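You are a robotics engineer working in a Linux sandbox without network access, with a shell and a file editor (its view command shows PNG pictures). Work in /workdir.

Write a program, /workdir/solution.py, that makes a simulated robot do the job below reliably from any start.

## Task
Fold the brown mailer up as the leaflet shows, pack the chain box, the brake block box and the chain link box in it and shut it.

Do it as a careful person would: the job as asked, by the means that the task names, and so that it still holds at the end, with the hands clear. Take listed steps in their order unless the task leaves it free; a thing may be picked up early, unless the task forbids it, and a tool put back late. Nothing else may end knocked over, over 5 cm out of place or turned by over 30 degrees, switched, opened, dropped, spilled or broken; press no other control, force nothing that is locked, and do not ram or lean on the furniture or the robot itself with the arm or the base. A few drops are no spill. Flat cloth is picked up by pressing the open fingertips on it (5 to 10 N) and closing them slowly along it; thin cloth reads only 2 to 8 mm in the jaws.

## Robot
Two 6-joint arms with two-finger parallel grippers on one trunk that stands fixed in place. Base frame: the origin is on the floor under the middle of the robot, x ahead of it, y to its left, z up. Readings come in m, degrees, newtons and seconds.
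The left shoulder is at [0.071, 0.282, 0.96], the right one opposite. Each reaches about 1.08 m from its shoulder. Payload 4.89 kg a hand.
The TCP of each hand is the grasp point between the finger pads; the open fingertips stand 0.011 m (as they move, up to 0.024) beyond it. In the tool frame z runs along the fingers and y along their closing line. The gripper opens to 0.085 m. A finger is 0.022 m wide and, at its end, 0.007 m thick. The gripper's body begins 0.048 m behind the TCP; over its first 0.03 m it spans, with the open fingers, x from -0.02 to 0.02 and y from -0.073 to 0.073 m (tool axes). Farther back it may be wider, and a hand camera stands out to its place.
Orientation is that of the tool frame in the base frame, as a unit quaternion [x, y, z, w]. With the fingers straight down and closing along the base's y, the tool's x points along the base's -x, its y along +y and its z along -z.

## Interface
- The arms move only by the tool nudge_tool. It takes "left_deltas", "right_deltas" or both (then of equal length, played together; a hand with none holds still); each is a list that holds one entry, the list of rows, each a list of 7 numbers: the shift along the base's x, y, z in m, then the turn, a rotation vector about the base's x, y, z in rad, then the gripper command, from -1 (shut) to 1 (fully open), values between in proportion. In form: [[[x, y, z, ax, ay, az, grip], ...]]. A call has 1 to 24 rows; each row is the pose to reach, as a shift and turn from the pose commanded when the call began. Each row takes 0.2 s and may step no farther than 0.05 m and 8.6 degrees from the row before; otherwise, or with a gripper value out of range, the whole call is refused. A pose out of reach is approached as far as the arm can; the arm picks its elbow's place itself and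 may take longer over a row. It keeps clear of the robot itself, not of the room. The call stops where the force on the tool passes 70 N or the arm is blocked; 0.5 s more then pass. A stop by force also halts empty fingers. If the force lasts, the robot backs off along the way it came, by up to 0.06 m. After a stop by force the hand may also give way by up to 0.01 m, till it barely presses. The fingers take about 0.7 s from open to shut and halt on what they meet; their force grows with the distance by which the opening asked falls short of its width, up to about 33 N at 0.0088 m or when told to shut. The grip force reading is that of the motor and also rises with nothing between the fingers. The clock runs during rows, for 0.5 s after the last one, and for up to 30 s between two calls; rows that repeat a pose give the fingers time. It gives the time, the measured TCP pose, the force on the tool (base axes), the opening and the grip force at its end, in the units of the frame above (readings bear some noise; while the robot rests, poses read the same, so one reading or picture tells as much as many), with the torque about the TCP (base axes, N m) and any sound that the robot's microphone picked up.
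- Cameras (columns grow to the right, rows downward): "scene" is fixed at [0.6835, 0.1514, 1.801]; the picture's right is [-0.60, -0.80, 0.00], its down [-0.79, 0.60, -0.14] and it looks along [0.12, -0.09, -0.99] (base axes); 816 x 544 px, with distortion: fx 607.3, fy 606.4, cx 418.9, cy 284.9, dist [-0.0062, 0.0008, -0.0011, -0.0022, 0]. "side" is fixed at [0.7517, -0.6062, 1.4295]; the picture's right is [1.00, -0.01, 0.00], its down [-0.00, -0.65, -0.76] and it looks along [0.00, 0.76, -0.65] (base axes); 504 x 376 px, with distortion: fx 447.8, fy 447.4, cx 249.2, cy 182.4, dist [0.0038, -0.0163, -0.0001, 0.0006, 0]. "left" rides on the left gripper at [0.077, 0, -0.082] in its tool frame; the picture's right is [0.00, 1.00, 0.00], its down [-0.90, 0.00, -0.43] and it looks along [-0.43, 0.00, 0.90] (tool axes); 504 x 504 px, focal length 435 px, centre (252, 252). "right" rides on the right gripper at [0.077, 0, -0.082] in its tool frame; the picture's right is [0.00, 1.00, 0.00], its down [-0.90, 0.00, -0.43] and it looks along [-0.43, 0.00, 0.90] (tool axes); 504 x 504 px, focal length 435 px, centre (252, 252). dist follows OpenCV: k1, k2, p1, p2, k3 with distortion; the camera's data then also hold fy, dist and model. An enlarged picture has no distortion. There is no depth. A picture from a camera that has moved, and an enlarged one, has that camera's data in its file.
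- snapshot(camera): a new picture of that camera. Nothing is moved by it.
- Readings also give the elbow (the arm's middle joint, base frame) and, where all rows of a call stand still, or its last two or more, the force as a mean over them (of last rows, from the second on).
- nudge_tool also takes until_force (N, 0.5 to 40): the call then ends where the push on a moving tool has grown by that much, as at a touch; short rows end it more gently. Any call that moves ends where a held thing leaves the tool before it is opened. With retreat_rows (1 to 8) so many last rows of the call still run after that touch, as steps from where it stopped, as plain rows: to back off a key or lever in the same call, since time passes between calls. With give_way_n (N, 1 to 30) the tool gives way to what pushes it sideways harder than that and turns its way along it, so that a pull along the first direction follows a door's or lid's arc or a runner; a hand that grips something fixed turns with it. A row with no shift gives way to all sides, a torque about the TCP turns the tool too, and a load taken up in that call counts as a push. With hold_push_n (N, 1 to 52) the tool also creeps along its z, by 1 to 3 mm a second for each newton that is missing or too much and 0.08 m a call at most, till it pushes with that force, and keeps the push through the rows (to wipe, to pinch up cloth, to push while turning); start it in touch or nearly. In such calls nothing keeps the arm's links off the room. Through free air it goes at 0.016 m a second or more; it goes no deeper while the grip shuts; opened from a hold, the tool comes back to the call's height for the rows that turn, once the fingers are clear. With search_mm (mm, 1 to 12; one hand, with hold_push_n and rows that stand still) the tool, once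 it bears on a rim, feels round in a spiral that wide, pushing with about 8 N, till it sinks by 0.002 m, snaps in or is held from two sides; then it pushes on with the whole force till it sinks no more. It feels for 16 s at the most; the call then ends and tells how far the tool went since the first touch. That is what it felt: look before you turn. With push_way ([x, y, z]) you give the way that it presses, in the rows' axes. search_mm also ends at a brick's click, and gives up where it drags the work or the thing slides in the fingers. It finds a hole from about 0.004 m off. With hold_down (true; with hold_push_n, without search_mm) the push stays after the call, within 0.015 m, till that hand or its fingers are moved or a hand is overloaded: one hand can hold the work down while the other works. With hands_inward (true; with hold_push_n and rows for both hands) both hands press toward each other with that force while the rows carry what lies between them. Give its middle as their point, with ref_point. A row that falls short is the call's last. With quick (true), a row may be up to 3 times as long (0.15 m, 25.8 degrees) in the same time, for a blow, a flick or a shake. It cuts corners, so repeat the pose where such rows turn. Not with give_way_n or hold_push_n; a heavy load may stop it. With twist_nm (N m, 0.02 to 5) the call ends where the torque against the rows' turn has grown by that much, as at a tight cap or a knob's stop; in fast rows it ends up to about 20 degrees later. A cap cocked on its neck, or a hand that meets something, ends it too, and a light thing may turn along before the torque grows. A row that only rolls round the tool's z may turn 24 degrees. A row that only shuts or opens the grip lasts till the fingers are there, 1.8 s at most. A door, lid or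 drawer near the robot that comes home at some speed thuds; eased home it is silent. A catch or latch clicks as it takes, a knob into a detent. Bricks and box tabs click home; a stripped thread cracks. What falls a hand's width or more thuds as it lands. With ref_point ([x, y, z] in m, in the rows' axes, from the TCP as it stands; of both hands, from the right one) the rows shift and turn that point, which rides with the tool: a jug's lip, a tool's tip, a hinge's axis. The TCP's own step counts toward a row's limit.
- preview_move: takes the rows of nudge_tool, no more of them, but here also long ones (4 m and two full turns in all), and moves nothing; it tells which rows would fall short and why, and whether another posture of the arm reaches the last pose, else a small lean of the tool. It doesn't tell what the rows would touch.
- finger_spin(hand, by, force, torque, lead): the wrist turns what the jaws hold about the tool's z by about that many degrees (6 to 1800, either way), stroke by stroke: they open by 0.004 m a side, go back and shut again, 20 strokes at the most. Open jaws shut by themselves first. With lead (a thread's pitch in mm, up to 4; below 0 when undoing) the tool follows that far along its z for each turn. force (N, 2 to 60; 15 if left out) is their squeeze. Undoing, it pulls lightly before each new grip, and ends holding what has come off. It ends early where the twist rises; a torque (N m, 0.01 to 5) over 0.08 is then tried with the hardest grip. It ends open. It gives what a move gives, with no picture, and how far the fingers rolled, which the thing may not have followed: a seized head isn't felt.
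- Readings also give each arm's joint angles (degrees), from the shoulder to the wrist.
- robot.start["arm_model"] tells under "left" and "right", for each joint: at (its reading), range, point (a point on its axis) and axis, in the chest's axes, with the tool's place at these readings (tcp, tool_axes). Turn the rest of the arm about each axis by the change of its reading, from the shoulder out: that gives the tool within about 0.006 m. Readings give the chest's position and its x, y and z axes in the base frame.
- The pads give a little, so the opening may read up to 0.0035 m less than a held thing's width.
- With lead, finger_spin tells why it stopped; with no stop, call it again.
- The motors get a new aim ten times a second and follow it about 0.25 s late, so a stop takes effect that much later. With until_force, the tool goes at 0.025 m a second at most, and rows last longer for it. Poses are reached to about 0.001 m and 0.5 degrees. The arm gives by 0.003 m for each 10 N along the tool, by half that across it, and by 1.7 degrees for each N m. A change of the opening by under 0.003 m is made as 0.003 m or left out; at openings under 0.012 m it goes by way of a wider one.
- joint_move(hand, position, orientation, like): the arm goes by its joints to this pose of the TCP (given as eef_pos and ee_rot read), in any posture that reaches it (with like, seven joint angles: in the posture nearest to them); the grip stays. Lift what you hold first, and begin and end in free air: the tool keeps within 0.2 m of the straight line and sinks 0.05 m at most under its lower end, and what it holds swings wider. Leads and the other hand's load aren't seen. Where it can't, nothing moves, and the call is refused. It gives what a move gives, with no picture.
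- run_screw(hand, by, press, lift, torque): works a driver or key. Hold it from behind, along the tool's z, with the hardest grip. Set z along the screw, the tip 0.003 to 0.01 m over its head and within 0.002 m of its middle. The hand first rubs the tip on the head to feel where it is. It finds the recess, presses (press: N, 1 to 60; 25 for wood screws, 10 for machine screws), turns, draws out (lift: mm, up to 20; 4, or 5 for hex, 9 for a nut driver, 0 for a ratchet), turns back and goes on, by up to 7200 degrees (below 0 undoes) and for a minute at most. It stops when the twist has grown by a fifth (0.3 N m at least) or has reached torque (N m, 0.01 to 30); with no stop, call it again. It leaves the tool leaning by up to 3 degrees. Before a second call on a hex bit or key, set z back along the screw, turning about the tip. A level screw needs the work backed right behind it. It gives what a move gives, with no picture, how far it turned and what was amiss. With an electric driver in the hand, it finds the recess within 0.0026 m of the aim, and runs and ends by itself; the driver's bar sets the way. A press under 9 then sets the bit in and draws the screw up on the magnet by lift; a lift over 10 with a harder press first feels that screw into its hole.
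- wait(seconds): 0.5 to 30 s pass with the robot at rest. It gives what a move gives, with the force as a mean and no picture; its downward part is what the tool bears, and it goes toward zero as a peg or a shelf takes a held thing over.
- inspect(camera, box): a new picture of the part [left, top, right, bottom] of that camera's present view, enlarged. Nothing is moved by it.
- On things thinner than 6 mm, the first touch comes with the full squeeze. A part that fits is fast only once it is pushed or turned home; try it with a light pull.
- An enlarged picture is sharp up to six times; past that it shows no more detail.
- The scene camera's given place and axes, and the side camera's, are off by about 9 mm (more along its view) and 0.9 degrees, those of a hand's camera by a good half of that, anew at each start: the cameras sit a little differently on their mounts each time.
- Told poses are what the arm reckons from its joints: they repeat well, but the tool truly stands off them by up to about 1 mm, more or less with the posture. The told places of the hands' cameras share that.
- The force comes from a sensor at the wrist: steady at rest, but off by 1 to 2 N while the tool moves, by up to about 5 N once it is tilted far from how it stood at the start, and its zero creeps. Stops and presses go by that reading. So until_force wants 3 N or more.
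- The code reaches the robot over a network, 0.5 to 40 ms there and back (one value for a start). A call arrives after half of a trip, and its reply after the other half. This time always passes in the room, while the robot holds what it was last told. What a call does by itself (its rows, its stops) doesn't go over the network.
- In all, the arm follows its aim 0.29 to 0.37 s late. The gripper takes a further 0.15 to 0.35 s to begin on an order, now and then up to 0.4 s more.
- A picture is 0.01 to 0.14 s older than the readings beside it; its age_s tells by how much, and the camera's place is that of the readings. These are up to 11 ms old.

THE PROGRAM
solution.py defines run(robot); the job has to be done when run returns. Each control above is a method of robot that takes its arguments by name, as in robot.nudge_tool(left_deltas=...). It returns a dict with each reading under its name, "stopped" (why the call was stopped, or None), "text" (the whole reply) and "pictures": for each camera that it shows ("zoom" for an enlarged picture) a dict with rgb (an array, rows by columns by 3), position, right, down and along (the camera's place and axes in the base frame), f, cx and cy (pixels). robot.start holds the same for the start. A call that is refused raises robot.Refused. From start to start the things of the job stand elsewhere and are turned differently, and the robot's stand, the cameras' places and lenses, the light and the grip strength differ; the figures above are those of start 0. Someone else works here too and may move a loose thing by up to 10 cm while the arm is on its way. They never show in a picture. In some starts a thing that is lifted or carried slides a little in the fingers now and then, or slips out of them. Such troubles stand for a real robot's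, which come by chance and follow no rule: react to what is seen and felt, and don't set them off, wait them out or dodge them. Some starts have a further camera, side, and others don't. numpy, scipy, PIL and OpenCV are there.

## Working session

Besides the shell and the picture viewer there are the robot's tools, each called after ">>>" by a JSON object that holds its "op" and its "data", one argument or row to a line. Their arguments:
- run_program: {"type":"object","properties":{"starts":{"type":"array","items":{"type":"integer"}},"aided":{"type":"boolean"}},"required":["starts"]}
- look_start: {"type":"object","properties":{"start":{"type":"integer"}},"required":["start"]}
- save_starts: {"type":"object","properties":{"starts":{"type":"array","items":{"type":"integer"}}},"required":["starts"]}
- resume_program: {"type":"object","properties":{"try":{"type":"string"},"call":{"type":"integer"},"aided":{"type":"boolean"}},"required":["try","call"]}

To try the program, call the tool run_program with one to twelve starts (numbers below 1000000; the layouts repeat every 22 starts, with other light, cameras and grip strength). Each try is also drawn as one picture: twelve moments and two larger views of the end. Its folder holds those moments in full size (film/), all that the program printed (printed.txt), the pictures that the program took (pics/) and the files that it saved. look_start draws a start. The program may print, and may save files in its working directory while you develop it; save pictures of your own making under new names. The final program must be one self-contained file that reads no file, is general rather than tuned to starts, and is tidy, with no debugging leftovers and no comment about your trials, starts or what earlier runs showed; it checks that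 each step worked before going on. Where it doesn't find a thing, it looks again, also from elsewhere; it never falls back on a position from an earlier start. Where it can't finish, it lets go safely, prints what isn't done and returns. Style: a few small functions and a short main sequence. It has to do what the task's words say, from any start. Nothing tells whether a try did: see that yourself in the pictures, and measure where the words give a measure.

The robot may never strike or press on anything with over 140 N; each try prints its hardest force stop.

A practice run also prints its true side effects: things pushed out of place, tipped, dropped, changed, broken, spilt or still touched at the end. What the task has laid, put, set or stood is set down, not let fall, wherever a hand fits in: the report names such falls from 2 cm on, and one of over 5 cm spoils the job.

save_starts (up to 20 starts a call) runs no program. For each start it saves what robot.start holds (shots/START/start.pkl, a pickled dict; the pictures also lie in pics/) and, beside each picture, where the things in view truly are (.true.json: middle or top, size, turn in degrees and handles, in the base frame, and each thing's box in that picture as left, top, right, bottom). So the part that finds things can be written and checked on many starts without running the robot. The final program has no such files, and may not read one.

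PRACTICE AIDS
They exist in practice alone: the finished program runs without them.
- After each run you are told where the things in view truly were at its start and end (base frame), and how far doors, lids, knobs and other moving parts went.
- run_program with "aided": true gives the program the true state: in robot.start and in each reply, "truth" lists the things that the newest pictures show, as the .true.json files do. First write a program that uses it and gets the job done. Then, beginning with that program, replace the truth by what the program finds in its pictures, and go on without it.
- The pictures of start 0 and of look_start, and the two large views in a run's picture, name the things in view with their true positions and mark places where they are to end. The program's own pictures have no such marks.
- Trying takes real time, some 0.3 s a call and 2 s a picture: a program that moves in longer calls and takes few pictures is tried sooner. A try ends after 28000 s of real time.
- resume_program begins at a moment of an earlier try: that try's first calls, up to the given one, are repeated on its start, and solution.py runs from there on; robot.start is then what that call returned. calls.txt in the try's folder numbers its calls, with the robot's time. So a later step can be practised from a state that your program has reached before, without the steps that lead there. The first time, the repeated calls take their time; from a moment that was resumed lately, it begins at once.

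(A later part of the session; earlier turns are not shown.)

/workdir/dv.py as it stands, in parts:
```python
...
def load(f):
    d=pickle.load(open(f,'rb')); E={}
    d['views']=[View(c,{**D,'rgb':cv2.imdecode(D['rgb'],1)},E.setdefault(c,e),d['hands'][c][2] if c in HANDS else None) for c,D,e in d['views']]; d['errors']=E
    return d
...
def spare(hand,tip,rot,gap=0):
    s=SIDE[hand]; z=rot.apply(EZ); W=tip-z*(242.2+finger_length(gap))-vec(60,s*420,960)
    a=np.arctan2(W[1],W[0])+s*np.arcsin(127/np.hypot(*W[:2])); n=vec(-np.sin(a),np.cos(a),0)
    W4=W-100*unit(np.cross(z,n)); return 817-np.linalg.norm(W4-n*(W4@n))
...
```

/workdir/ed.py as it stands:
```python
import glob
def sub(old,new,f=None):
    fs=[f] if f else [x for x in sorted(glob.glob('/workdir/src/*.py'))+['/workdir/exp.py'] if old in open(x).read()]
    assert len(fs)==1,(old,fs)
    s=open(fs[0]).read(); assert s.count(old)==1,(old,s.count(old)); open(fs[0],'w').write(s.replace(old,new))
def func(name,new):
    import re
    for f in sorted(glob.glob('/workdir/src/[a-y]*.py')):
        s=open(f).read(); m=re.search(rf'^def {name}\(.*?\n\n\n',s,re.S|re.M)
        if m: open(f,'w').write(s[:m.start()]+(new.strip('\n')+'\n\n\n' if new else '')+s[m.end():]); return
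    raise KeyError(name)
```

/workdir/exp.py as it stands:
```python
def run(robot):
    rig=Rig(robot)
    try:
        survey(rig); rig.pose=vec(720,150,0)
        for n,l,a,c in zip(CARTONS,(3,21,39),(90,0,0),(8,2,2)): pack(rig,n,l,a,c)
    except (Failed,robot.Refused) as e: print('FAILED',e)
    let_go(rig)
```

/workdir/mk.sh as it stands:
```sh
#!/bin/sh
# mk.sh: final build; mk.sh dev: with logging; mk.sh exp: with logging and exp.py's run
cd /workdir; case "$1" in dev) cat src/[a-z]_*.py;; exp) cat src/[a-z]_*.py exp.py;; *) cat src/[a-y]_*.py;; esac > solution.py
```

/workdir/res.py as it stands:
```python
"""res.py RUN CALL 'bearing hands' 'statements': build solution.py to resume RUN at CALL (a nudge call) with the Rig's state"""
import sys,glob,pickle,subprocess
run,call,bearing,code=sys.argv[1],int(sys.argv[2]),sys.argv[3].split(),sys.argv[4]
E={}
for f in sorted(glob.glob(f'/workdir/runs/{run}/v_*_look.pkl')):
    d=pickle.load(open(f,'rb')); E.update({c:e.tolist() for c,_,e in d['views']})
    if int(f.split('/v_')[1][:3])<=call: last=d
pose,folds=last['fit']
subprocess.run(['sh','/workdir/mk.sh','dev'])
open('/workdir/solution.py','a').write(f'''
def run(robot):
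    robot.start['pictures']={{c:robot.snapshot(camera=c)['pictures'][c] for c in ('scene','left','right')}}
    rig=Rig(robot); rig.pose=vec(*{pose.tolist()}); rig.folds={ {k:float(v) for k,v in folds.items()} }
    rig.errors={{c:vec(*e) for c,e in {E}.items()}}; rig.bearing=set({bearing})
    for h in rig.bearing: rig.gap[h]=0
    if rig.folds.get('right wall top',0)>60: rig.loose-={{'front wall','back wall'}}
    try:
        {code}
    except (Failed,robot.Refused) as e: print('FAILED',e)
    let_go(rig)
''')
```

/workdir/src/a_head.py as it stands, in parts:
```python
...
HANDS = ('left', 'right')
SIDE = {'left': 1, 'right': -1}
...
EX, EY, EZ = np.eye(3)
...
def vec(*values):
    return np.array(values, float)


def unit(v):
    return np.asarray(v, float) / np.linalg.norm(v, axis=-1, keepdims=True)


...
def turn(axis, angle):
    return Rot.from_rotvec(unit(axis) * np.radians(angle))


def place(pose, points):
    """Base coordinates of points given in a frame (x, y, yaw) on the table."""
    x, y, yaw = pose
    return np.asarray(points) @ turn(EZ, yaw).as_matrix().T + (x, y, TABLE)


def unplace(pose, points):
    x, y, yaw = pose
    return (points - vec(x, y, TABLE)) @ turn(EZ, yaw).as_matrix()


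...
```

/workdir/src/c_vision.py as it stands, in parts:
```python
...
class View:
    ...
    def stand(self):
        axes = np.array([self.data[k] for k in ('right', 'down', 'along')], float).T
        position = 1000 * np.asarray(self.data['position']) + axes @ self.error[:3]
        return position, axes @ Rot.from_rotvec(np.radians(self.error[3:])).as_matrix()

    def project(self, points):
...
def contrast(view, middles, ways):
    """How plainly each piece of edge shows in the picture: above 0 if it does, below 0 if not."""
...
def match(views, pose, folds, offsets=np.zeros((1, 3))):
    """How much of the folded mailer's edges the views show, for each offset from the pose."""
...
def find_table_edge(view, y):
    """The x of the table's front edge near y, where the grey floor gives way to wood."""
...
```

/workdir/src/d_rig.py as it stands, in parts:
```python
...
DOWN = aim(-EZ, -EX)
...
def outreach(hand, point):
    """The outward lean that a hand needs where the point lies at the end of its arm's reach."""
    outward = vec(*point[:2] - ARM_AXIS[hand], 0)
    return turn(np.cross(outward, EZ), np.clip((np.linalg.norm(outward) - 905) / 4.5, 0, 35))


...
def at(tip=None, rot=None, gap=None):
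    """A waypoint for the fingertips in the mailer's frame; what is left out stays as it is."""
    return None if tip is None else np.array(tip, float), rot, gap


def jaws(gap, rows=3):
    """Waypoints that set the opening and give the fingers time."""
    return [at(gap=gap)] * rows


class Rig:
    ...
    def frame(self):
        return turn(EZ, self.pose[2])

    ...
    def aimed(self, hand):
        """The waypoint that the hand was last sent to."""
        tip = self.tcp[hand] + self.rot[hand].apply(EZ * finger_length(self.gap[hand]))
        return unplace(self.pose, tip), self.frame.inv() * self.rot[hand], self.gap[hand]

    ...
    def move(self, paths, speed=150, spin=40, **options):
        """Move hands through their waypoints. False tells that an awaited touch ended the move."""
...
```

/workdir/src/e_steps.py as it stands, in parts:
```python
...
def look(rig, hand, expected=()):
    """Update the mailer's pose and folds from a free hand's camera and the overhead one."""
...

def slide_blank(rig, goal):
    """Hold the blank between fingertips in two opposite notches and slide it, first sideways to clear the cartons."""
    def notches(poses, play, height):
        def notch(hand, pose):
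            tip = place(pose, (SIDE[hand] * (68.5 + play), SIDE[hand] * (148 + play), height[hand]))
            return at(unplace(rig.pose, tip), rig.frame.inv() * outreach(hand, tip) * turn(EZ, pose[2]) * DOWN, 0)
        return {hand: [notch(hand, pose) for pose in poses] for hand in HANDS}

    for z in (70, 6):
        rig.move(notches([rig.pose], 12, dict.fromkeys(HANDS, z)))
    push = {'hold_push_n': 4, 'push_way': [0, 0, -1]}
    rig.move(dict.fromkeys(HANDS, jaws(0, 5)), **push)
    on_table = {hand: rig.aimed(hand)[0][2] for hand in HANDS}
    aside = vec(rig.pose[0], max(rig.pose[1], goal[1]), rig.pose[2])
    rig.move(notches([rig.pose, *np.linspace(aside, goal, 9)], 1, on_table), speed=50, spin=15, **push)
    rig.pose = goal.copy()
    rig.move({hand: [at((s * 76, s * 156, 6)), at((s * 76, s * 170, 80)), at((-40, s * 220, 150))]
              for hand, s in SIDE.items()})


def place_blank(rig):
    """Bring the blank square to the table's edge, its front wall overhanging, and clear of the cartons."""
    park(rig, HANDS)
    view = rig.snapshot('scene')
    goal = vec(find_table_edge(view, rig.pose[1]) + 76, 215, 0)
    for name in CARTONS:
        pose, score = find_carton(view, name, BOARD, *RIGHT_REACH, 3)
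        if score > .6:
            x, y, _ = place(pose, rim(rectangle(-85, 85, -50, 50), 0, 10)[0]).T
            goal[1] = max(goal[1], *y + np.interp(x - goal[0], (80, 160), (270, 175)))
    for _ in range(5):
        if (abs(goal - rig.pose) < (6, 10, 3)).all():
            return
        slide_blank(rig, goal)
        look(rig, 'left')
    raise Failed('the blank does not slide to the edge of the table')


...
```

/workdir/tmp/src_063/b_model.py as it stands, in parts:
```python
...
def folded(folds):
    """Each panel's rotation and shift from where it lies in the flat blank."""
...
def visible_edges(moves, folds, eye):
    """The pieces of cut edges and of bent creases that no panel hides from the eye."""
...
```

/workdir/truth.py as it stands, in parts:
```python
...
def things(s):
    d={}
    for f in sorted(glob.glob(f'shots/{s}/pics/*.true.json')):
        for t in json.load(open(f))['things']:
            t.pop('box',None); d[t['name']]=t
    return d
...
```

View /workdir/tmp/m.jpg

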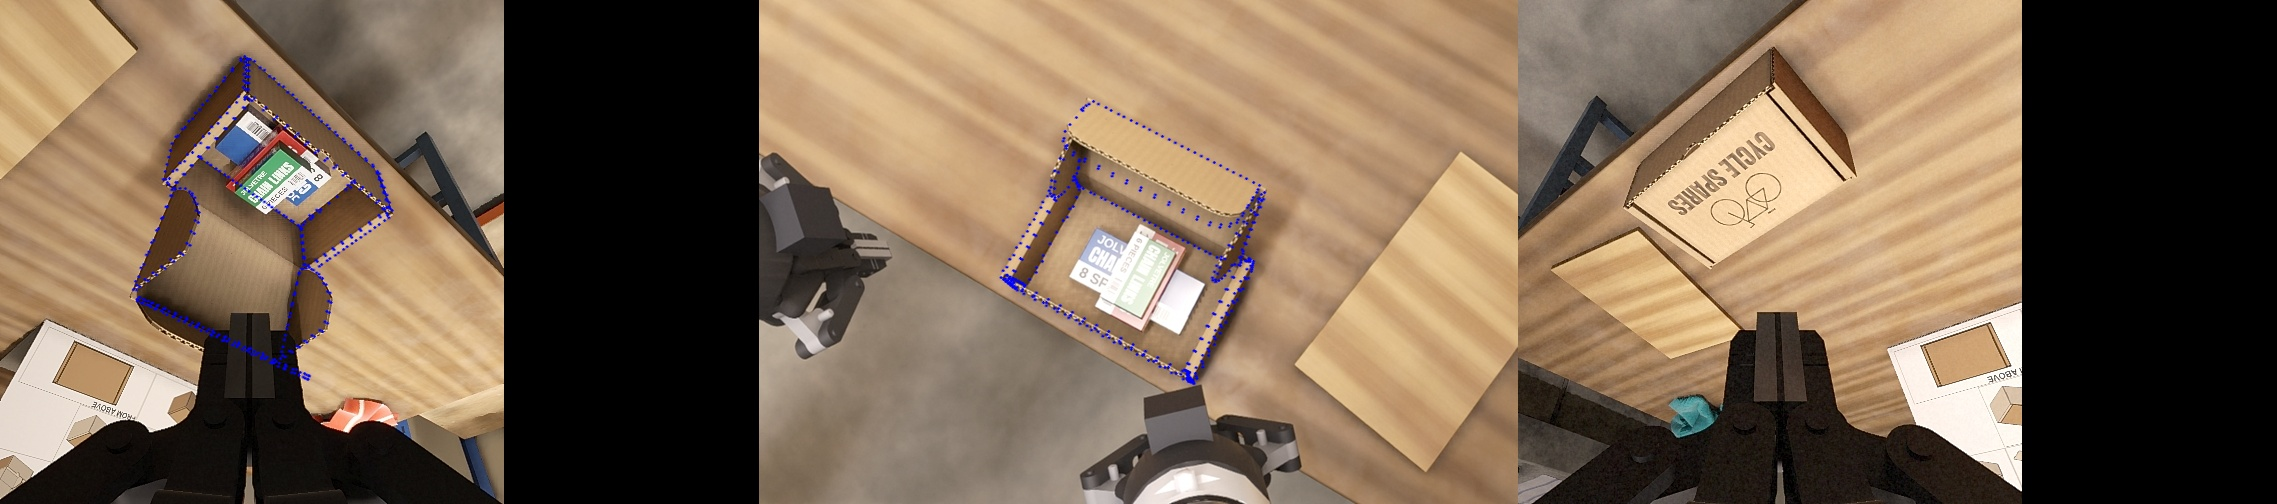

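```bash
cd /workdir && cat truth.py | head -20; cat > t1.py <<'E'
from dv import *
from truth import *
for s in range(40):
    t=things(s)['brown mailer']; p=vec(t['centre'][0]*1000,t['centre'][1]*1000,(t['yaw']+270)%360-180)
    e=650 if s%22 in (1,16,20) else 600
    o=[]
    for d in (1,-1):
        for h in HANDS:
            tip=place(p,(d*SIDE[h]*80.5,SIDE[h]*160,70)); r=outreach(h,tip)
            o+=[round(tip[0]-e),round(np.degrees(r.magnitude())),round(spare(h,tip,r*turn(EZ,p[2])*DOWN))]
    if s<22 or s in(23,38): print(s,p,e,o[:3],o[3:6],'|',o[6:9],o[9:])
E
python3 t1.py
```

```text
import json,glob,pickle
def things(s):
    d={}
    for f in sorted(glob.glob(f'shots/{s}/pics/*.true.json')):
        for t in json.load(open(f))['things']:
            t.pop('box',None); d[t['name']]=t
    return d
def start(s): return pickle.load(open(f'shots/{s}/start.pkl','rb'))
0 [781. 225.  16.] 600 [214, 0, 163] [148, 0, 85] | [60, 0, 314] [302, 18, 14]
1 [771. 308. -12.] 650 [233, 0, 94] [9, 0, 78] | [76, 0, 249] [166, 7, 15]
2 [763. 290.  17.] 600 [193, 0, 183] [133, 0, 59] | [39, 0, 338] [287, 23, 11]
3 [758. 265. -16.] 600 [279, 0, 98] [37, 0, 118] | [125, 0, 252] [191, 0, 27]
4 [709. 219.  -4.] 600 [200, 0, 175] [18, 0, 178] | [40, 0, 336] [178, 0, 57]
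5 [755. 317.   6.] 600 [218, 0, 156] [92, 0, 67] | [58, 0, 317] [252, 18, 14]
6 [755. 229.  15.] 600 [191, 0, 186] [119, 0, 106] | [36, 0, 338] [274, 13, 15]
7 [770. 287.  12.] 600 [215, 0, 161] [125, 0, 65] | [58, 0, 319] [282, 21, 13]
8 [770. 237.  62.] 600 [67, 0, 309] [273, 12, 15] | [-9, 0, 356] [349, 35, -43]
9 [757. 157.   3.] 600 [229, 0, 142] [85, 0, 168] | [68, 0, 299] [246, 0, 26]
10 [775. 222.  17.] 600 [205, 0, 172] [145, 0, 89] | [51, 0, 322] [299, 17, 14]
11 [723. 216.  23.] 600 [135, 0, 242] [111, 0, 122] | [-14, 0, 383] [260, 11, 15]
12 [752. 211.   0.] 600 [232, 0, 143] [72, 0, 146] | [72, 0, 304] [232, 0, 13]
13 [760. 342.  -9.] 600 [265, 0, 110] [55, 0, 60] | [106, 0, 265] [214, 12, 15]
14 [769. 220.   1.] 600 [247, 0, 130] [91, 0, 125] | [86, 0, 290] [252, 5, 14]
15 [757. 110.   9.] 600 [211, 0, 153] [103, 0, 181] | [52, 0, 302] [262, 0, 28]
16 [792. 215.  11.] 650 [190, 0, 136] [94, 0, 92] | [32, 0, 291] [252, 16, 15]
17 [748. 270.  -7.] 600 [247, 0, 130] [49, 0, 118] | [88, 0, 289] [208, 2, 13]
18 [738. 224. -10.] 600 [245, 0, 131] [31, 0, 158] | [87, 0, 290] [189, 0, 48]
19 [722. 280.  15.] 600 [158, 0, 218] [86, 0, 101] | [3, 0, 374] [241, 13, 15]
20 [756. 227. -20.] 650 [236, 0, 88] [-24, 0, 146] | [85, 0, 242] [127, 0, 61]
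21 [733. 255.  11.] 600 [181, 0, 196] [85, 0, 116] | [23, 0, 353] [243, 9, 15]
23 [771. 308. -12.] 650 [233, 0, 94] [9, 0, 78] | [76, 0, 249] [166, 7, 15]
38 [792. 215.  11.] 650 [190, 0, 136] [94, 0, 92] | [32, 0, 291] [252, 16, 15]
```

```bash
cd /workdir && cat > e1.py <<'E'
from ed import *
func('slide_blank','''
def slide_blank(rig, goal, edge):
    """Hold the blank between fingertips in two opposite notches and slide it, first sideways to clear the cartons."""
    def notches(poses, play, height):
        def notch(hand, pose):
            tip = place(pose, (diagonal * SIDE[hand] * (68.5 + play), SIDE[hand] * (148 + play), height[hand]))
            return at(unplace(rig.pose, tip), rig.frame.inv() * outreach(hand, tip) * turn(EZ, pose[2]) * DOWN, 0)
        return {hand: [notch(hand, pose) for pose in poses] for hand in HANDS}

    diagonal = -1 if rig.pose[2] < -3 and place(rig.pose, (-80, -160, 0))[0] < edge + 15 else 1
    for z in (70, 6):
        rig.move(notches([rig.pose], 12, dict.fromkeys(HANDS, z)))
    push = {'hold_push_n': 4, 'push_way': [0, 0, -1]}
    rig.move(dict.fromkeys(HANDS, jaws(0, 5)), **push)
    on_table = {hand: rig.aimed(hand)[0][2] for hand in HANDS}
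    aside = vec(rig.pose[0], max(rig.pose[1], goal[1]), rig.pose[2])
    rig.move(notches([rig.pose, *np.linspace(aside, goal, 9)], 1, on_table), speed=50, spin=15, **push)
    rig.pose = goal.copy()
    for z in (6, 80):
        rig.move(notches([goal], 8, dict.fromkeys(HANDS, z)))
    rig.move({hand: [at((-40, s * 220, 150))] for hand, s in SIDE.items()})
''')
sub("""    goal = vec(find_table_edge(view, rig.pose[1]) + 76, 215, 0)
""","""    edge = find_table_edge(view, rig.pose[1])
    goal = vec(edge + 76, 215, 0)
""")
sub("slide_blank(rig, goal)\n        look","slide_blank(rig, goal, edge)\n        look")
E
python3 e1.py; cat > t2.py <<'E'
from dv import *
import dv
from scipy.spatial import cKDTree
mode=sys.argv[1]
def match2(views, pose, folds, offsets=np.zeros((1, 3))):
    moves, total = folded(folds), 0
    for view in views:
        middles, ways = visible_edges(moves, folds, unplace(pose, view.stand()[0]))
        middles = place(pose, middles); ways=turn(EZ, pose[2]).apply(ways)
        px=view.project(middles); d=unit(view.project(middles+ways)-px+1e-9); L=np.linalg.norm(view.project(middles+12*ways)-px,axis=1)
        i,j=cKDTree(px).query_pairs(14,output_type='ndarray').T
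        e=px[i]-px[j]; far=np.linalg.norm(middles[i]-middles[j],axis=1)>20
        k=far*np.clip(1-abs((e*d[i]).sum(1))/np.maximum(L[i],4),0,1)*np.clip(1.5-abs(e[:,0]*d[i,1]-e[:,1]*d[i,0])/3,0,1)*(abs((d[i]*d[j]).sum(1))>.9)
        w=1/(1+.5*(np.bincount(i,k,len(px))+np.bincount(j,k,len(px))))
        total += (w*contrast(view, middles+ offsets[:, None], ways)).sum(1) * (1 if view.camera in HANDS else .6)
    return total
if mode=='new': dv.match=match2
for f in sorted(glob.glob('runs/068*/v_*look.pkl'))[:3]:
    d=load(f); p,fo=d['fit']
    print(f,d['true_folds']['tuck flap'],np.array([dv.match(d['views'],p,{**fo,'lid':d['true_folds']['lid'],'tuck flap':a})[0] for a in range(52,80,2)]))
E
python3 t2.py old; python3 t2.py new
```

```text
runs/068_start20/v_009_look.pkl 62.0 [250.9 252.2 252.9 254.2 260.5 269.1 266.8 264.6 259.7 257.9 260.1 257.7 258.  256.8]
runs/068_start20/v_016_look.pkl 61.9 [254.3 257.1 260.8 268.5 275.3 262.9 265.1 255.5 257.4 256.9 255.6 258.8 258.3 258.2]
runs/068_start20/v_020_look.pkl 61.8 [320.6 321.2 325.2 333.6 341.7 330.1 329.2 321.  322.1 323.  326.2 325.9 324.5 324.4]
runs/068_start20/v_009_look.pkl 62.0 [241.5 242.8 243.4 244.7 251.1 259.6 257.2 255.  249.7 246.3 246.2 245.4 247.  246.7]
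runs/068_start20/v_016_look.pkl 61.9 [244.2 247.  250.7 258.3 265.1 252.8 254.9 245.3 246.9 245.5 243.3 244.5 246.  247.1]
runs/068_start20/v_020_look.pkl 61.8 [304.9 305.4 309.4 317.8 326.  314.4 313.4 305.1 305.6 305.4 305.9 306.5 307.7 308.4]
```

```bash
cd /workdir
sh mk.sh dev; python3 -c "import ast;ast.parse(open('solution.py').read())"
```

```text
(no output)
```

>>> {"op": "run_program", "data": {
  "starts": [0,1,2,3,4,5,11,20],
  "aided": true
}}

```text
start 0: the program ran to its end; ended at 650 s after 298 calls; force stops 0; side effects: none; picture: runs/069_start0/film.png
truly, at the start (base frame, m): brown mailer middle [0.781, 0.225, 0.741], turned -74.0 degrees; chain box middle [0.736, -0.157, 0.758], turned 105.0 degrees; brown mailer inside top [0.785, 0.226, 0.743], turned -74.0 degrees; brake block box middle [0.82, -0.133, 0.758], turned 100.0 degrees; chain link box middle [0.905, -0.123, 0.757], turned 107.0 degrees; brown mailer left front ear middle [0.662, 0.311, 0.741], turned to -0.0 degrees (shut 90.0, open 0.0); brown mailer left outer wall middle [0.745, 0.35, 0.741], turned to -0.0 degrees (shut 90.0, open 0.0); brown mailer left wall top middle [0.734, 0.389, 0.741], turned to 0.0 degrees (shut 90.0, open 0.0); brown mailer left inner wall middle [0.724, 0.426, 0.741], turned to 0.0 degrees (shut 90.0, open 0.0); brown mailer front wall middle [0.692, 0.2, 0.741], turned to 0.0 degrees (shut 90.0, open 0.0); brown mailer left back ear middle [0.838, 0.361, 0.741], turned to 0.0 degrees (shut 90.0, open 0.0); brown mailer back wall middle [0.871, 0.251, 0.741], turned to -0.0 degrees (shut 90.0, open 0.0); brown mailer right front ear middle [0.725, 0.089, 0.741], turned to -0.0 degrees (shut 90.0, open 0.0); brown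 mailer left lid wing middle [0.928, 0.381, 0.741], turned to 0.0 degrees (shut 90.0, open 0.0); brown mailer right outer wall middle [0.817, 0.1, 0.741], turned to -0.0 degrees (shut 90.0, open 0.0); order board middle [0.821, -0.138, 0.744], turned 103.0 degrees
truly, at the end (base frame, m): brown mailer middle [0.676, 0.208, 0.741], turned -87.0 degrees; chain box middle [0.677, 0.201, 0.752], turned 94.0 degrees; brown mailer inside top [0.68, 0.209, 0.743], turned -87.0 degrees; brake block box middle [0.68, 0.199, 0.77], turned 3.0 degrees; chain link box middle [0.679, 0.199, 0.787], turned 3.0 degrees; brown mailer left wall top middle [0.672, 0.298, 0.814], turned to 91.5 degrees (shut 90.0, open 0.0); brown mailer left front ear middle [0.64, 0.297, 0.777], turned to 89.5 degrees (shut 90.0, open 0.0); brown mailer left outer wall middle [0.671, 0.302, 0.778], turned to 89.6 degrees (shut 90.0, open 0.0); brown mailer left lid wing middle [0.674, 0.289, 0.786], turned to 93.7 degrees (shut 90.0, open 0.0); brown mailer left inner wall middle [0.672, 0.295, 0.778], turned to 87.9 degrees (shut 90.0, open 0.0); brown mailer left back ear middle [0.702, 0.3, 0.776], turned to 89.5 degrees (shut 90.0, open 0.0)
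truly, parts that move: brown mailer left front ear turns from 90 (shut) to 0 (open) degrees: -0 at the start, -4.3 to 165.7 on the way, 89.5 at the end; brown mailer left outer wall turns from 90 (shut) to 0 (open) degrees: -0 at the start, -0 to 90.4 on the way, 89.6 at the end; brown mailer left wall top turns from 90 (shut) to 0 (open) degrees: 0 at the start, -0.2 to 94.4 on the way, 91.5 at the end; brown mailer left inner wall turns from 90 (shut) to 0 (open) degrees: 0 at the start, 0 to 150 on the way, 87.9 at the end; brown mailer front wall turns from 90 (shut) to 0 (open) degrees: 0 at the start, -4.6 to 137 on the way, 89.3 at the end; brown mailer left back ear turns from 90 (shut) to 0 (open) degrees: 0 at the start, 0 to 162.1 on the way, 89.5 at the end; brown mailer back wall turns from 90 (shut) to 0 (open) degrees: -0 at the start, -1.4 to 130.2 on the way, 91 at the end; brown mailer right front ear turns from 90 (shut) to 0 (open) degrees: -0 at the start, -4.3 to 164.9 on the way, 89.5 at the end
The mailer is folded, packed and shut.

start 1: the program ran to its end; ended at 675 s after 299 calls; force stops 0; side effects: none; picture: runs/069_start1/film.png
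truly, at the start (base frame, m): brown mailer middle [0.771, 0.308, 0.741], turned -102.0 degrees; chain box middle [0.929, -0.073, 0.758], turned -86.0 degrees; brown mailer inside top [0.775, 0.307, 0.743], turned -102.0 degrees; brake block box middle [0.841, -0.081, 0.758], turned -91.0 degrees; chain link box middle [0.756, -0.076, 0.757], turned -84.0 degrees; brown mailer front wall middle [0.68, 0.327, 0.741], turned to -0.0 degrees (shut 90.0, open 0.0); brown mailer right front ear middle [0.658, 0.214, 0.741], turned to -0.0 degrees (shut 90.0, open 0.0); brown mailer left front ear middle [0.705, 0.44, 0.741], turned to -0.0 degrees (shut 90.0, open 0.0); brown mailer right outer wall middle [0.744, 0.181, 0.741], turned to -0.0 degrees (shut 90.0, open 0.0); order board middle [0.841, -0.076, 0.744], turned -88.0 degrees; brown mailer left outer wall middle [0.798, 0.435, 0.741], turned to -0.0 degrees (shut 90.0, open 0.0); brown mailer right inner wall middle [0.728, 0.103, 0.741], turned to 0.0 degrees (shut 90.0, open 0.0); brown mailer right wall top middle [0.736, 0.142, 0.741], turned to 0.0 degrees (shut 90.0, open 0.0)
truly, at the end (base frame, m): brown mailer middle [0.721, 0.159, 0.741], turned -90.0 degrees; chain box middle [0.72, 0.15, 0.752], turned -89.0 degrees; brown mailer inside top [0.725, 0.159, 0.743], turned -90.0 degrees; brake block box middle [0.724, 0.15, 0.77], turned 180.0 degrees; chain link box middle [0.723, 0.149, 0.787], turned 179.0 degrees
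truly, parts that move: brown mailer front wall turns from 90 (shut) to 0 (open) degrees: -0 at the start, -4.3 to 139.5 on the way, 89.3 at the end; brown mailer right front ear turns from 90 (shut) to 0 (open) degrees: -0 at the start, -9 to 165.9 on the way, 89.5 at the end; brown mailer left front ear turns from 90 (shut) to 0 (open) degrees: -0 at the start, -9 to 164.3 on the way, 89.5 at the end; brown mailer right outer wall turns from 90 (shut) to 0 (open) degrees: -0 at the start, -0.1 to 90.4 on the way, 89.6 at the end; brown mailer left outer wall turns from 90 (shut) to 0 (open) degrees: -0 at the start, -0 to 90.4 on the way, 89.6 at the end; brown mailer right inner wall turns from 90 (shut) to 0 (open) degrees: 0 at the start, 0 to 148.9 on the way, 89.2 at the end; brown mailer right wall top turns from 90 (shut) to 0 (open) degrees: 0 at the start, -0.2 to 94 on the way, 90.2 at the end; brown mailer left wall top turns from 90 (shut) to 0 (open) degrees: 0 at the start, -0.3 to 94.6 on the way, 91.9 at the end
The mailer is folded, packed and shut.

start 2: the program ran to its end; ended at 650 s after 298 calls; force stops 0; side effects: none; picture: runs/069_start2/film.png
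truly, at the start (base frame, m): brown mailer middle [0.763, 0.29, 0.741], turned -73.0 degrees; chain box middle [0.699, -0.152, 0.758], turned 83.0 degrees; brown mailer inside top [0.767, 0.291, 0.743], turned -73.0 degrees; brake block box middle [0.786, -0.162, 0.758], turned 78.0 degrees; chain link box middle [0.869, -0.184, 0.757], turned 85.0 degrees; brown mailer left front ear middle [0.642, 0.373, 0.741], turned to -0.0 degrees (shut 90.0, open 0.0); brown mailer left outer wall middle [0.725, 0.414, 0.741], turned to -0.0 degrees (shut 90.0, open 0.0); brown mailer front wall middle [0.675, 0.262, 0.741], turned to 0.0 degrees (shut 90.0, open 0.0); order board middle [0.786, -0.167, 0.744], turned 81.0 degrees; brown mailer left wall top middle [0.714, 0.452, 0.741], turned to 0.0 degrees (shut 90.0, open 0.0); brown mailer left inner wall middle [0.702, 0.489, 0.741], turned to 0.0 degrees (shut 90.0, open 0.0); brown mailer left back ear middle [0.817, 0.426, 0.741], turned to 0.0 degrees (shut 90.0, open 0.0); brown mailer back wall middle [0.852, 0.317, 0.741], turned to -0.0 degrees (shut 90.0, open 0.0); brown mailer right front ear middle [0.709, 0.153, 0.741], turned to -0.0 degrees (shut 90.0, open 0.0); brown mailer right outer wall middle [0.801, 0.165, 0.741], turned to -0.0 degrees (shut 90.0, open 0.0); brown mailer right back ear middle [0.885, 0.206, 0.741], turned to 0.0 degrees (shut 90.0, open 0.0)
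truly, at the end (base frame, m): brown mailer middle [0.675, 0.207, 0.741], turned -88.0 degrees; chain box middle [0.676, 0.196, 0.752], turned 93.0 degrees; brown mailer inside top [0.679, 0.207, 0.743], turned -88.0 degrees; brake block box middle [0.677, 0.197, 0.77], turned 3.0 degrees; chain link box middle [0.677, 0.197, 0.787], turned 3.0 degrees; brown mailer left wall top middle [0.671, 0.297, 0.814], turned to 91.6 degrees (shut 90.0, open 0.0); brown mailer left front ear middle [0.639, 0.296, 0.777], turned to 89.5 degrees (shut 90.0, open 0.0); brown mailer left outer wall middle [0.671, 0.301, 0.778], turned to 89.6 degrees (shut 90.0, open 0.0); brown mailer left lid wing middle [0.672, 0.287, 0.787], turned to 95.2 degrees (shut 90.0, open 0.0); brown mailer left inner wall middle [0.671, 0.293, 0.778], turned to 87.8 degrees (shut 90.0, open 0.0); brown mailer left back ear middle [0.701, 0.298, 0.776], turned to 89.5 degrees (shut 90.0, open 0.0)
truly, parts that move: brown mailer left front ear turns from 90 (shut) to 0 (open) degrees: -0 at the start, -6.1 to 165.2 on the way, 89.5 at the end; brown mailer left outer wall turns from 90 (shut) to 0 (open) degrees: -0 at the start, -0 to 90.4 on the way, 89.6 at the end; brown mailer front wall turns from 90 (shut) to 0 (open) degrees: 0 at the start, -4.8 to 138.1 on the way, 89.3 at the end; brown mailer left wall top turns from 90 (shut) to 0 (open) degrees: 0 at the start, -0.3 to 94.6 on the way, 91.6 at the end; brown mailer left inner wall turns from 90 (shut) to 0 (open) degrees: 0 at the start, 0 to 150 on the way, 87.8 at the end; brown mailer left back ear turns from 90 (shut) to 0 (open) degrees: 0 at the start, 0 to 162.6 on the way, 89.5 at the end; brown mailer back wall turns from 90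 (shut) to 0 (open) degrees: -0 at the start, -1.5 to 130.2 on the way, 91 at the end; brown mailer right front ear turns from 90 (shut) to 0 (open) degrees: -0 at the start, -6.1 to 164.5 on the way, 89.5 at the end
The mailer is folded, packed and shut.

start 3: the program ran to its end; ended at 682 s after 299 calls; force stops 0; side effects: none; picture: runs/069_start3/film.png
truly, at the start (base frame, m): brown mailer middle [0.758, 0.265, 0.741], turned -106.0 degrees; chain box middle [0.761, -0.231, 0.758], turned -159.0 degrees; brown mailer inside top [0.762, 0.263, 0.743], turned -106.0 degrees; brake block box middle [0.728, -0.149, 0.758], turned -164.0 degrees; chain link box middle [0.709, -0.066, 0.757], turned -157.0 degrees; order board middle [0.733, -0.147, 0.744], turned -161.0 degrees; brown mailer right front ear middle [0.638, 0.18, 0.741], turned to -0.0 degrees (shut 90.0, open 0.0); brown mailer front wall middle [0.669, 0.29, 0.741], turned to 0.0 degrees (shut 90.0, open 0.0); brown mailer right inner wall middle [0.7, 0.064, 0.741], turned to 0.0 degrees (shut 90.0, open 0.0); brown mailer right outer wall middle [0.722, 0.14, 0.741], turned to -0.0 degrees (shut 90.0, open 0.0); brown mailer right wall top middle [0.711, 0.101, 0.741], turned to 0.0 degrees (shut 90.0, open 0.0); brown mailer left front ear middle [0.702, 0.401, 0.741], turned to -0.0 degrees (shut 90.0, open 0.0); brown mailer left outer wall middle [0.795, 0.389, 0.741], turned to -0.0 degrees (shut 90.0, open 0.0)
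truly, at the end (base frame, m): brown mailer middle [0.678, 0.204, 0.741], turned -88.0 degrees; chain box middle [0.679, 0.197, 0.752], turned -90.0 degrees; brown mailer inside top [0.682, 0.204, 0.743], turned -88.0 degrees; brake block box middle [0.687, 0.195, 0.77], turned -179.0 degrees; chain link box middle [0.683, 0.194, 0.787], turned -179.0 degrees; brown mailer left wall top middle [0.675, 0.294, 0.814], turned to 92.0 degrees (shut 90.0, open 0.0); brown mailer left front ear middle [0.644, 0.293, 0.777], turned to 89.5 degrees (shut 90.0, open 0.0); brown mailer left outer wall middle [0.675, 0.297, 0.778], turned to 89.6 degrees (shut 90.0, open 0.0); brown mailer left inner wall middle [0.675, 0.29, 0.778], turned to 87.5 degrees (shut 90.0, open 0.0); brown mailer left lid wing middle [0.677, 0.284, 0.785], turned to 95.1 degrees (shut 90.0, open 0.0); brown mailer left back ear middle [0.706, 0.295, 0.776], turned to 89.5 degrees (shut 90.0, open 0.0)
truly, parts that move: brown mailer right front ear turns from 90 (shut) to 0 (open) degrees: -0 at the start, -5.2 to 161.9 on the way, 89.5 at the end; brown mailer front wall turns from 90 (shut) to 0 (open) degrees: 0 at the start, -4 to 137.5 on the way, 89.3 at the end; brown mailer right inner wall turns from 90 (shut) to 0 (open) degrees: 0 at the start, 0 to 148.9 on the way, 94.1 at the end; brown mailer right outer wall turns from 90 (shut) to 0 (open) degrees: -0 at the start, -0.1 to 90.4 on the way, 89.6 at the end; brown mailer right wall top turns from 90 (shut) to 0 (open) degrees: 0 at the start, -0.1 to 89.3 on the way, 85.3 at the end; brown mailer left front ear turns from 90 (shut) to 0 (open) degrees: -0 at the start, -5.2 to 165.1 on the way, 89.5 at the end; brown mailer left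 outer wall turns from 90 (shut) to 0 (open) degrees: -0 at the start, -0 to 90.4 on the way, 89.6 at the end; brown mailer left wall top turns from 90 (shut) to 0 (open) degrees: 0 at the start, -0.3 to 94.8 on the way, 92 at the end
The mailer is folded, packed and shut.

start 4: the program ran to its end; ended at 671 s after 298 calls; force stops 0; side effects: none; picture: runs/069_start4/film.png
truly, at the start (base frame, m): brown mailer middle [0.709, 0.219, 0.741], turned -94.0 degrees; chain box middle [0.902, -0.111, 0.758], turned -83.0 degrees; brown mailer inside top [0.713, 0.218, 0.743], turned -94.0 degrees; brake block box middle [0.815, -0.123, 0.758], turned -88.0 degrees; chain link box middle [0.729, -0.122, 0.757], turned -81.0 degrees; brown mailer left front ear middle [0.627, 0.341, 0.741], turned to -0.0 degrees (shut 90.0, open 0.0); brown mailer front wall middle [0.617, 0.226, 0.741], turned to -0.0 degrees (shut 90.0, open 0.0); brown mailer left outer wall middle [0.72, 0.348, 0.741], turned to -0.0 degrees (shut 90.0, open 0.0); brown mailer left wall top middle [0.723, 0.388, 0.741], turned to 0.0 degrees (shut 90.0, open 0.0); brown mailer right front ear middle [0.609, 0.111, 0.741], turned to -0.0 degrees (shut 90.0, open 0.0); brown mailer left inner wall middle [0.726, 0.427, 0.741], turned to 0.0 degrees (shut 90.0, open 0.0); order board middle [0.814, -0.118, 0.744], turned -85.0 degrees; brown mailer left back ear middle [0.81, 0.326, 0.741], turned to 0.0 degrees (shut 90.0, open 0.0); brown mailer right outer wall middle [0.699, 0.089, 0.741], turned to -0.0 degrees (shut 90.0, open 0.0); brown mailer right inner wall middle [0.693, 0.01, 0.741], turned to 0.0 degrees (shut 90.0, open 0.0); brown mailer back wall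 middle [0.802, 0.211, 0.741], turned to -0.0 degrees (shut 90.0, open 0.0)
truly, at the end (base frame, m): brown mailer middle [0.674, 0.21, 0.741], turned -89.0 degrees; chain box middle [0.673, 0.204, 0.752], turned -88.0 degrees; brown mailer inside top [0.678, 0.21, 0.743], turned -89.0 degrees; brake block box middle [0.676, 0.2, 0.77], turned -179.0 degrees; chain link box middle [0.679, 0.2, 0.787], turned -179.0 degrees; brown mailer left wall top middle [0.673, 0.3, 0.814], turned to 91.8 degrees (shut 90.0, open 0.0); brown mailer left front ear middle [0.642, 0.3, 0.777], turned to 89.5 degrees (shut 90.0, open 0.0); brown mailer left outer wall middle [0.673, 0.303, 0.778], turned to 89.6 degrees (shut 90.0, open 0.0); brown mailer left lid wing middle [0.675, 0.29, 0.785], turned to 93.6 degrees (shut 90.0, open 0.0); brown mailer left inner wall middle [0.673, 0.296, 0.778], turned to 87.6 degrees (shut 90.0, open 0.0); brown mailer left back ear middle [0.704, 0.3, 0.776], turned to 89.5 degrees (shut 90.0, open 0.0)
truly, parts that move: brown mailer left front ear turns from 90 (shut) to 0 (open) degrees: -0 at the start, -5.5 to 166.1 on the way, 89.5 at the end; brown mailer front wall turns from 90 (shut) to 0 (open) degrees: -0 at the start, -4.2 to 137.7 on the way, 89.3 at the end; brown mailer left outer wall turns from 90 (shut) to 0 (open) degrees: -0 at the start, -0 to 90.4 on the way, 89.6 at the end; brown mailer left wall top turns from 90 (shut) to 0 (open) degrees: 0 at the start, -0.3 to 94.6 on the way, 91.8 at the end; brown mailer right front ear turns from 90 (shut) to 0 (open) degrees: -0 at the start, -5.5 to 166.4 on the way, 89.5 at the end; brown mailer left inner wall turns from 90 (shut) to 0 (open) degrees: 0 at the start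, 0 to 151.6 on the way, 87.6 at the end; brown mailer left back ear turns from 90 (shut) to 0 (open) degrees: 0 at the start, 0 to 163.2 on the way, 89.5 at the end; brown mailer right outer wall turns from 90 (shut) to 0 (open) degrees: -0 at the start, -0 to 90.4 on the way, 89.6 at the end
The mailer is folded, packed and shut.

start 5: the program ran to its end; ended at 708 s after 306 calls; force stops 0; side effects: none; picture: runs/069_start5/film.png
truly, at the start (base frame, m): brown mailer middle [0.755, 0.317, 0.741], turned -84.0 degrees; chain box middle [0.774, 0.001, 0.758], turned -2.0 degrees; brown mailer inside top [0.758, 0.318, 0.743], turned -84.0 degrees; brake block box middle [0.773, -0.088, 0.758], turned -7.0 degrees; chain link box middle [0.758, -0.172, 0.757], turned 0.0 degrees; order board middle [0.768, -0.087, 0.744], turned -4.0 degrees; brown mailer front wall middle [0.662, 0.307, 0.741], turned to 0.0 degrees (shut 90.0, open 0.0); brown mailer left front ear middle [0.651, 0.422, 0.741], turned to -0.0 degrees (shut 90.0, open 0.0); brown mailer right front ear middle [0.676, 0.193, 0.741], turned to -0.0 degrees (shut 90.0, open 0.0); brown mailer left outer wall middle [0.741, 0.446, 0.741], turned to -0.0 degrees (shut 90.0, open 0.0); brown mailer left wall top middle [0.737, 0.486, 0.741], turned to 0.0 degrees (shut 90.0, open 0.0); brown mailer right outer wall middle [0.768, 0.188, 0.741], turned to -0.0 degrees (shut 90.0, open 0.0); brown mailer left inner wall middle [0.732, 0.525, 0.741], turned to 0.0 degrees (shut 90.0, open 0.0); brown mailer right inner wall middle [0.777, 0.109, 0.741], turned to 0.0 degrees (shut 90.0, open 0.0); brown mailer back wall middle [0.847, 0.327, 0.741], turned to -0.0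 degrees (shut 90.0, open 0.0); brown mailer right wall top middle [0.772, 0.148, 0.741], turned to 0.0 degrees (shut 90.0, open 0.0)
truly, at the end (base frame, m): brown mailer middle [0.67, 0.209, 0.741], turned -88.0 degrees; chain box middle [0.674, 0.201, 0.752], turned 92.0 degrees; brake block box middle [0.676, 0.2, 0.77], turned 2.0 degrees; chain link box middle [0.674, 0.199, 0.787], turned 2.0 degrees; brown mailer left wall top middle [0.667, 0.299, 0.814], turned to 91.8 degrees (shut 90.0, open 0.0); brown mailer left front ear middle [0.636, 0.298, 0.777], turned to 89.5 degrees (shut 90.0, open 0.0); brown mailer left outer wall middle [0.667, 0.302, 0.778], turned to 89.6 degrees (shut 90.0, open 0.0); brown mailer left inner wall middle [0.668, 0.295, 0.778], turned to 87.6 degrees (shut 90.0, open 0.0); brown mailer left lid wing middle [0.67, 0.286, 0.786], turned to 100.0 degrees (shut 90.0, open 0.0); brown mailer left back ear middle [0.698, 0.3, 0.776], turned to 89.5 degrees (shut 90.0, open 0.0)
truly, parts that move: brown mailer front wall turns from 90 (shut) to 0 (open) degrees: 0 at the start, -4.4 to 138.5 on the way, 89.3 at the end; brown mailer left front ear turns from 90 (shut) to 0 (open) degrees: -0 at the start, -7 to 166 on the way, 89.5 at the end; brown mailer right front ear turns from 90 (shut) to 0 (open) degrees: -0 at the start, -7 to 162.7 on the way, 89.5 at the end; brown mailer left outer wall turns from 90 (shut) to 0 (open) degrees: -0 at the start, -0 to 90.4 on the way, 89.6 at the end; brown mailer left wall top turns from 90 (shut) to 0 (open) degrees: 0 at the start, -0.2 to 94.9 on the way, 91.8 at the end; brown mailer right outer wall turns from 90 (shut) to 0 (open) degrees: -0 at the start, -0.1 to 90.4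 on the way, 89.6 at the end; brown mailer left inner wall turns from 90 (shut) to 0 (open) degrees: 0 at the start, 0 to 151.1 on the way, 87.6 at the end; brown mailer right inner wall turns from 90 (shut) to 0 (open) degrees: 0 at the start, 0 to 148 on the way, 89.6 at the end
The mailer is folded, packed and shut.

start 11: the program ran to its end; ended at 676 s after 302 calls; force stops 0; side effects: none; picture: runs/069_start11/film.png
truly, at the start (base frame, m): brown mailer middle [0.723, 0.216, 0.741], turned -67.0 degrees; chain box middle [0.889, -0.133, 0.758], turned -77.0 degrees; brown mailer inside top [0.727, 0.218, 0.743], turned -67.0 degrees; brake block box middle [0.803, -0.155, 0.758], turned -82.0 degrees; chain link box middle [0.718, -0.162, 0.757], turned -75.0 degrees; brown mailer left front ear middle [0.594, 0.287, 0.741], turned to -0.0 degrees (shut 90.0, open 0.0); brown mailer front wall middle [0.638, 0.18, 0.741], turned to 0.0 degrees (shut 90.0, open 0.0); brown mailer left outer wall middle [0.673, 0.336, 0.741], turned to -0.0 degrees (shut 90.0, open 0.0); brown mailer left wall top middle [0.658, 0.373, 0.741], turned to 0.0 degrees (shut 90.0, open 0.0); brown mailer left inner wall middle [0.643, 0.409, 0.741], turned to 0.0 degrees (shut 90.0, open 0.0); order board middle [0.803, -0.15, 0.744], turned -79.0 degrees; brown mailer right front ear middle [0.683, 0.075, 0.741], turned to -0.0 degrees (shut 90.0, open 0.0); brown mailer left back ear middle [0.763, 0.358, 0.741], turned to 0.0 degrees (shut 90.0, open 0.0); brown mailer back wall middle [0.809, 0.252, 0.741], turned to -0.0 degrees (shut 90.0, open 0.0); brown mailer right outer wall middle [0.774, 0.096, 0.741], turned to -0.0 degrees (shut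 90.0, open 0.0); brown mailer right wall top middle [0.789, 0.06, 0.741], turned to 0.0 degrees (shut 90.0, open 0.0)
truly, at the end (base frame, m): brown mailer middle [0.679, 0.205, 0.741], turned -89.0 degrees; chain box middle [0.679, 0.198, 0.752], turned -90.0 degrees; brown mailer inside top [0.683, 0.205, 0.743], turned -89.0 degrees; brake block box middle [0.683, 0.196, 0.77], turned -179.0 degrees; chain link box middle [0.681, 0.195, 0.787], turned -179.0 degrees; brown mailer left wall top middle [0.678, 0.295, 0.814], turned to 92.0 degrees (shut 90.0, open 0.0); brown mailer left lid wing middle [0.726, 0.282, 0.874], turned to 101.9 degrees (shut 90.0, open 0.0); brown mailer left front ear middle [0.646, 0.295, 0.777], turned to 89.5 degrees (shut 90.0, open 0.0); brown mailer left outer wall middle [0.678, 0.299, 0.778], turned to 89.6 degrees (shut 90.0, open 0.0); brown mailer left inner wall middle [0.678, 0.291, 0.778], turned to 87.5 degrees (shut 90.0, open 0.0)
truly, parts that move: brown mailer left front ear turns from 90 (shut) to 0 (open) degrees: -0 at the start, -5.4 to 164.2 on the way, 89.5 at the end; brown mailer front wall turns from 90 (shut) to 0 (open) degrees: 0 at the start, -4.2 to 137.6 on the way, 89.6 at the end; brown mailer left outer wall turns from 90 (shut) to 0 (open) degrees: -0 at the start, -0 to 90.4 on the way, 89.6 at the end; brown mailer left wall top turns from 90 (shut) to 0 (open) degrees: 0 at the start, -0.3 to 94.7 on the way, 92 at the end; brown mailer left inner wall turns from 90 (shut) to 0 (open) degrees: 0 at the start, 0 to 150.8 on the way, 87.5 at the end; brown mailer right front ear turns from 90 (shut) to 0 (open) degrees: -0 at the start, -5.4 to 163.7 on the way, 89.5 at the end; brown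 mailer left back ear turns from 90 (shut) to 0 (open) degrees: 0 at the start, 0 to 162.1 on the way, 89.5 at the end; brown mailer back wall turns from 90 (shut) to 0 (open) degrees: -0 at the start, -0.9 to 130.4 on the way, 89.3 at the end
Stopped: the left wing does not stay folded. Not done: shutting the lid.

start 20: the program ran to its end; ended at 671 s after 298 calls; force stops 0; side effects: none; picture: runs/069_start20/film.png
truly, at the start (base frame, m): brown mailer middle [0.756, 0.227, 0.741], turned -110.0 degrees; chain box middle [0.932, -0.122, 0.758], turned -98.0 degrees; brown mailer inside top [0.76, 0.226, 0.743], turned -110.0 degrees; brake block box middle [0.844, -0.113, 0.758], turned -103.0 degrees; chain link box middle [0.762, -0.09, 0.757], turned -96.0 degrees; brown mailer left front ear middle [0.71, 0.367, 0.741], turned to -0.0 degrees (shut 90.0, open 0.0); brown mailer left wall top middle [0.815, 0.386, 0.741], turned to 0.0 degrees (shut 90.0, open 0.0); brown mailer left outer wall middle [0.801, 0.349, 0.741], turned to -0.0 degrees (shut 90.0, open 0.0); brown mailer left inner wall middle [0.829, 0.423, 0.741], turned to 0.0 degrees (shut 90.0, open 0.0); brown mailer front wall middle [0.669, 0.259, 0.741], turned to -0.0 degrees (shut 90.0, open 0.0); brown mailer left back ear middle [0.882, 0.303, 0.741], turned to 0.0 degrees (shut 90.0, open 0.0); brown mailer right front ear middle [0.63, 0.151, 0.741], turned to -0.0 degrees (shut 90.0, open 0.0); brown mailer back wall middle [0.843, 0.195, 0.741], turned to -0.0 degrees (shut 90.0, open 0.0); brown mailer right inner wall middle [0.683, 0.031, 0.741], turned to 0.0 degrees (shut 90.0, open 0.0); order board middle [0.845, -0.108, 0.744], turned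 -100.0 degrees; brown mailer right outer wall middle [0.711, 0.105, 0.741], turned to -0.0 degrees (shut 90.0, open 0.0)
truly, at the end (base frame, m): brown mailer middle [0.721, 0.158, 0.741], turned -87.0 degrees; chain box middle [0.721, 0.152, 0.752], turned -87.0 degrees; brake block box middle [0.726, 0.149, 0.77], turned -177.0 degrees
truly, parts that move: brown mailer left front ear turns from 90 (shut) to 0 (open) degrees: -0 at the start, -5.5 to 163.3 on the way, 89.5 at the end; brown mailer left wall top turns from 90 (shut) to 0 (open) degrees: 0 at the start, -0.1 to 94.6 on the way, 92.1 at the end; brown mailer left outer wall turns from 90 (shut) to 0 (open) degrees: -0 at the start, -0 to 90.4 on the way, 89.6 at the end; brown mailer left inner wall turns from 90 (shut) to 0 (open) degrees: 0 at the start, 0 to 148.4 on the way, 87.3 at the end; brown mailer front wall turns from 90 (shut) to 0 (open) degrees: -0 at the start, -3.9 to 137.7 on the way, 89.3 at the end; brown mailer left back ear turns from 90 (shut) to 0 (open) degrees: 0 at the start, 0 to 161.7 on the way, 89.5 at the end; brown mailer right front ear turns from 90 (shut) to 0 (open) degrees: -0 at the start, -5.5 to 165.4 on the way, 89.5 at the end; brown mailer back wall turns from 90 (shut) to 0 (open) degrees: -0 at the start, -0.7 to 130.3 on the way, 91 at the end
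The mailer is folded, packed and shut.
```

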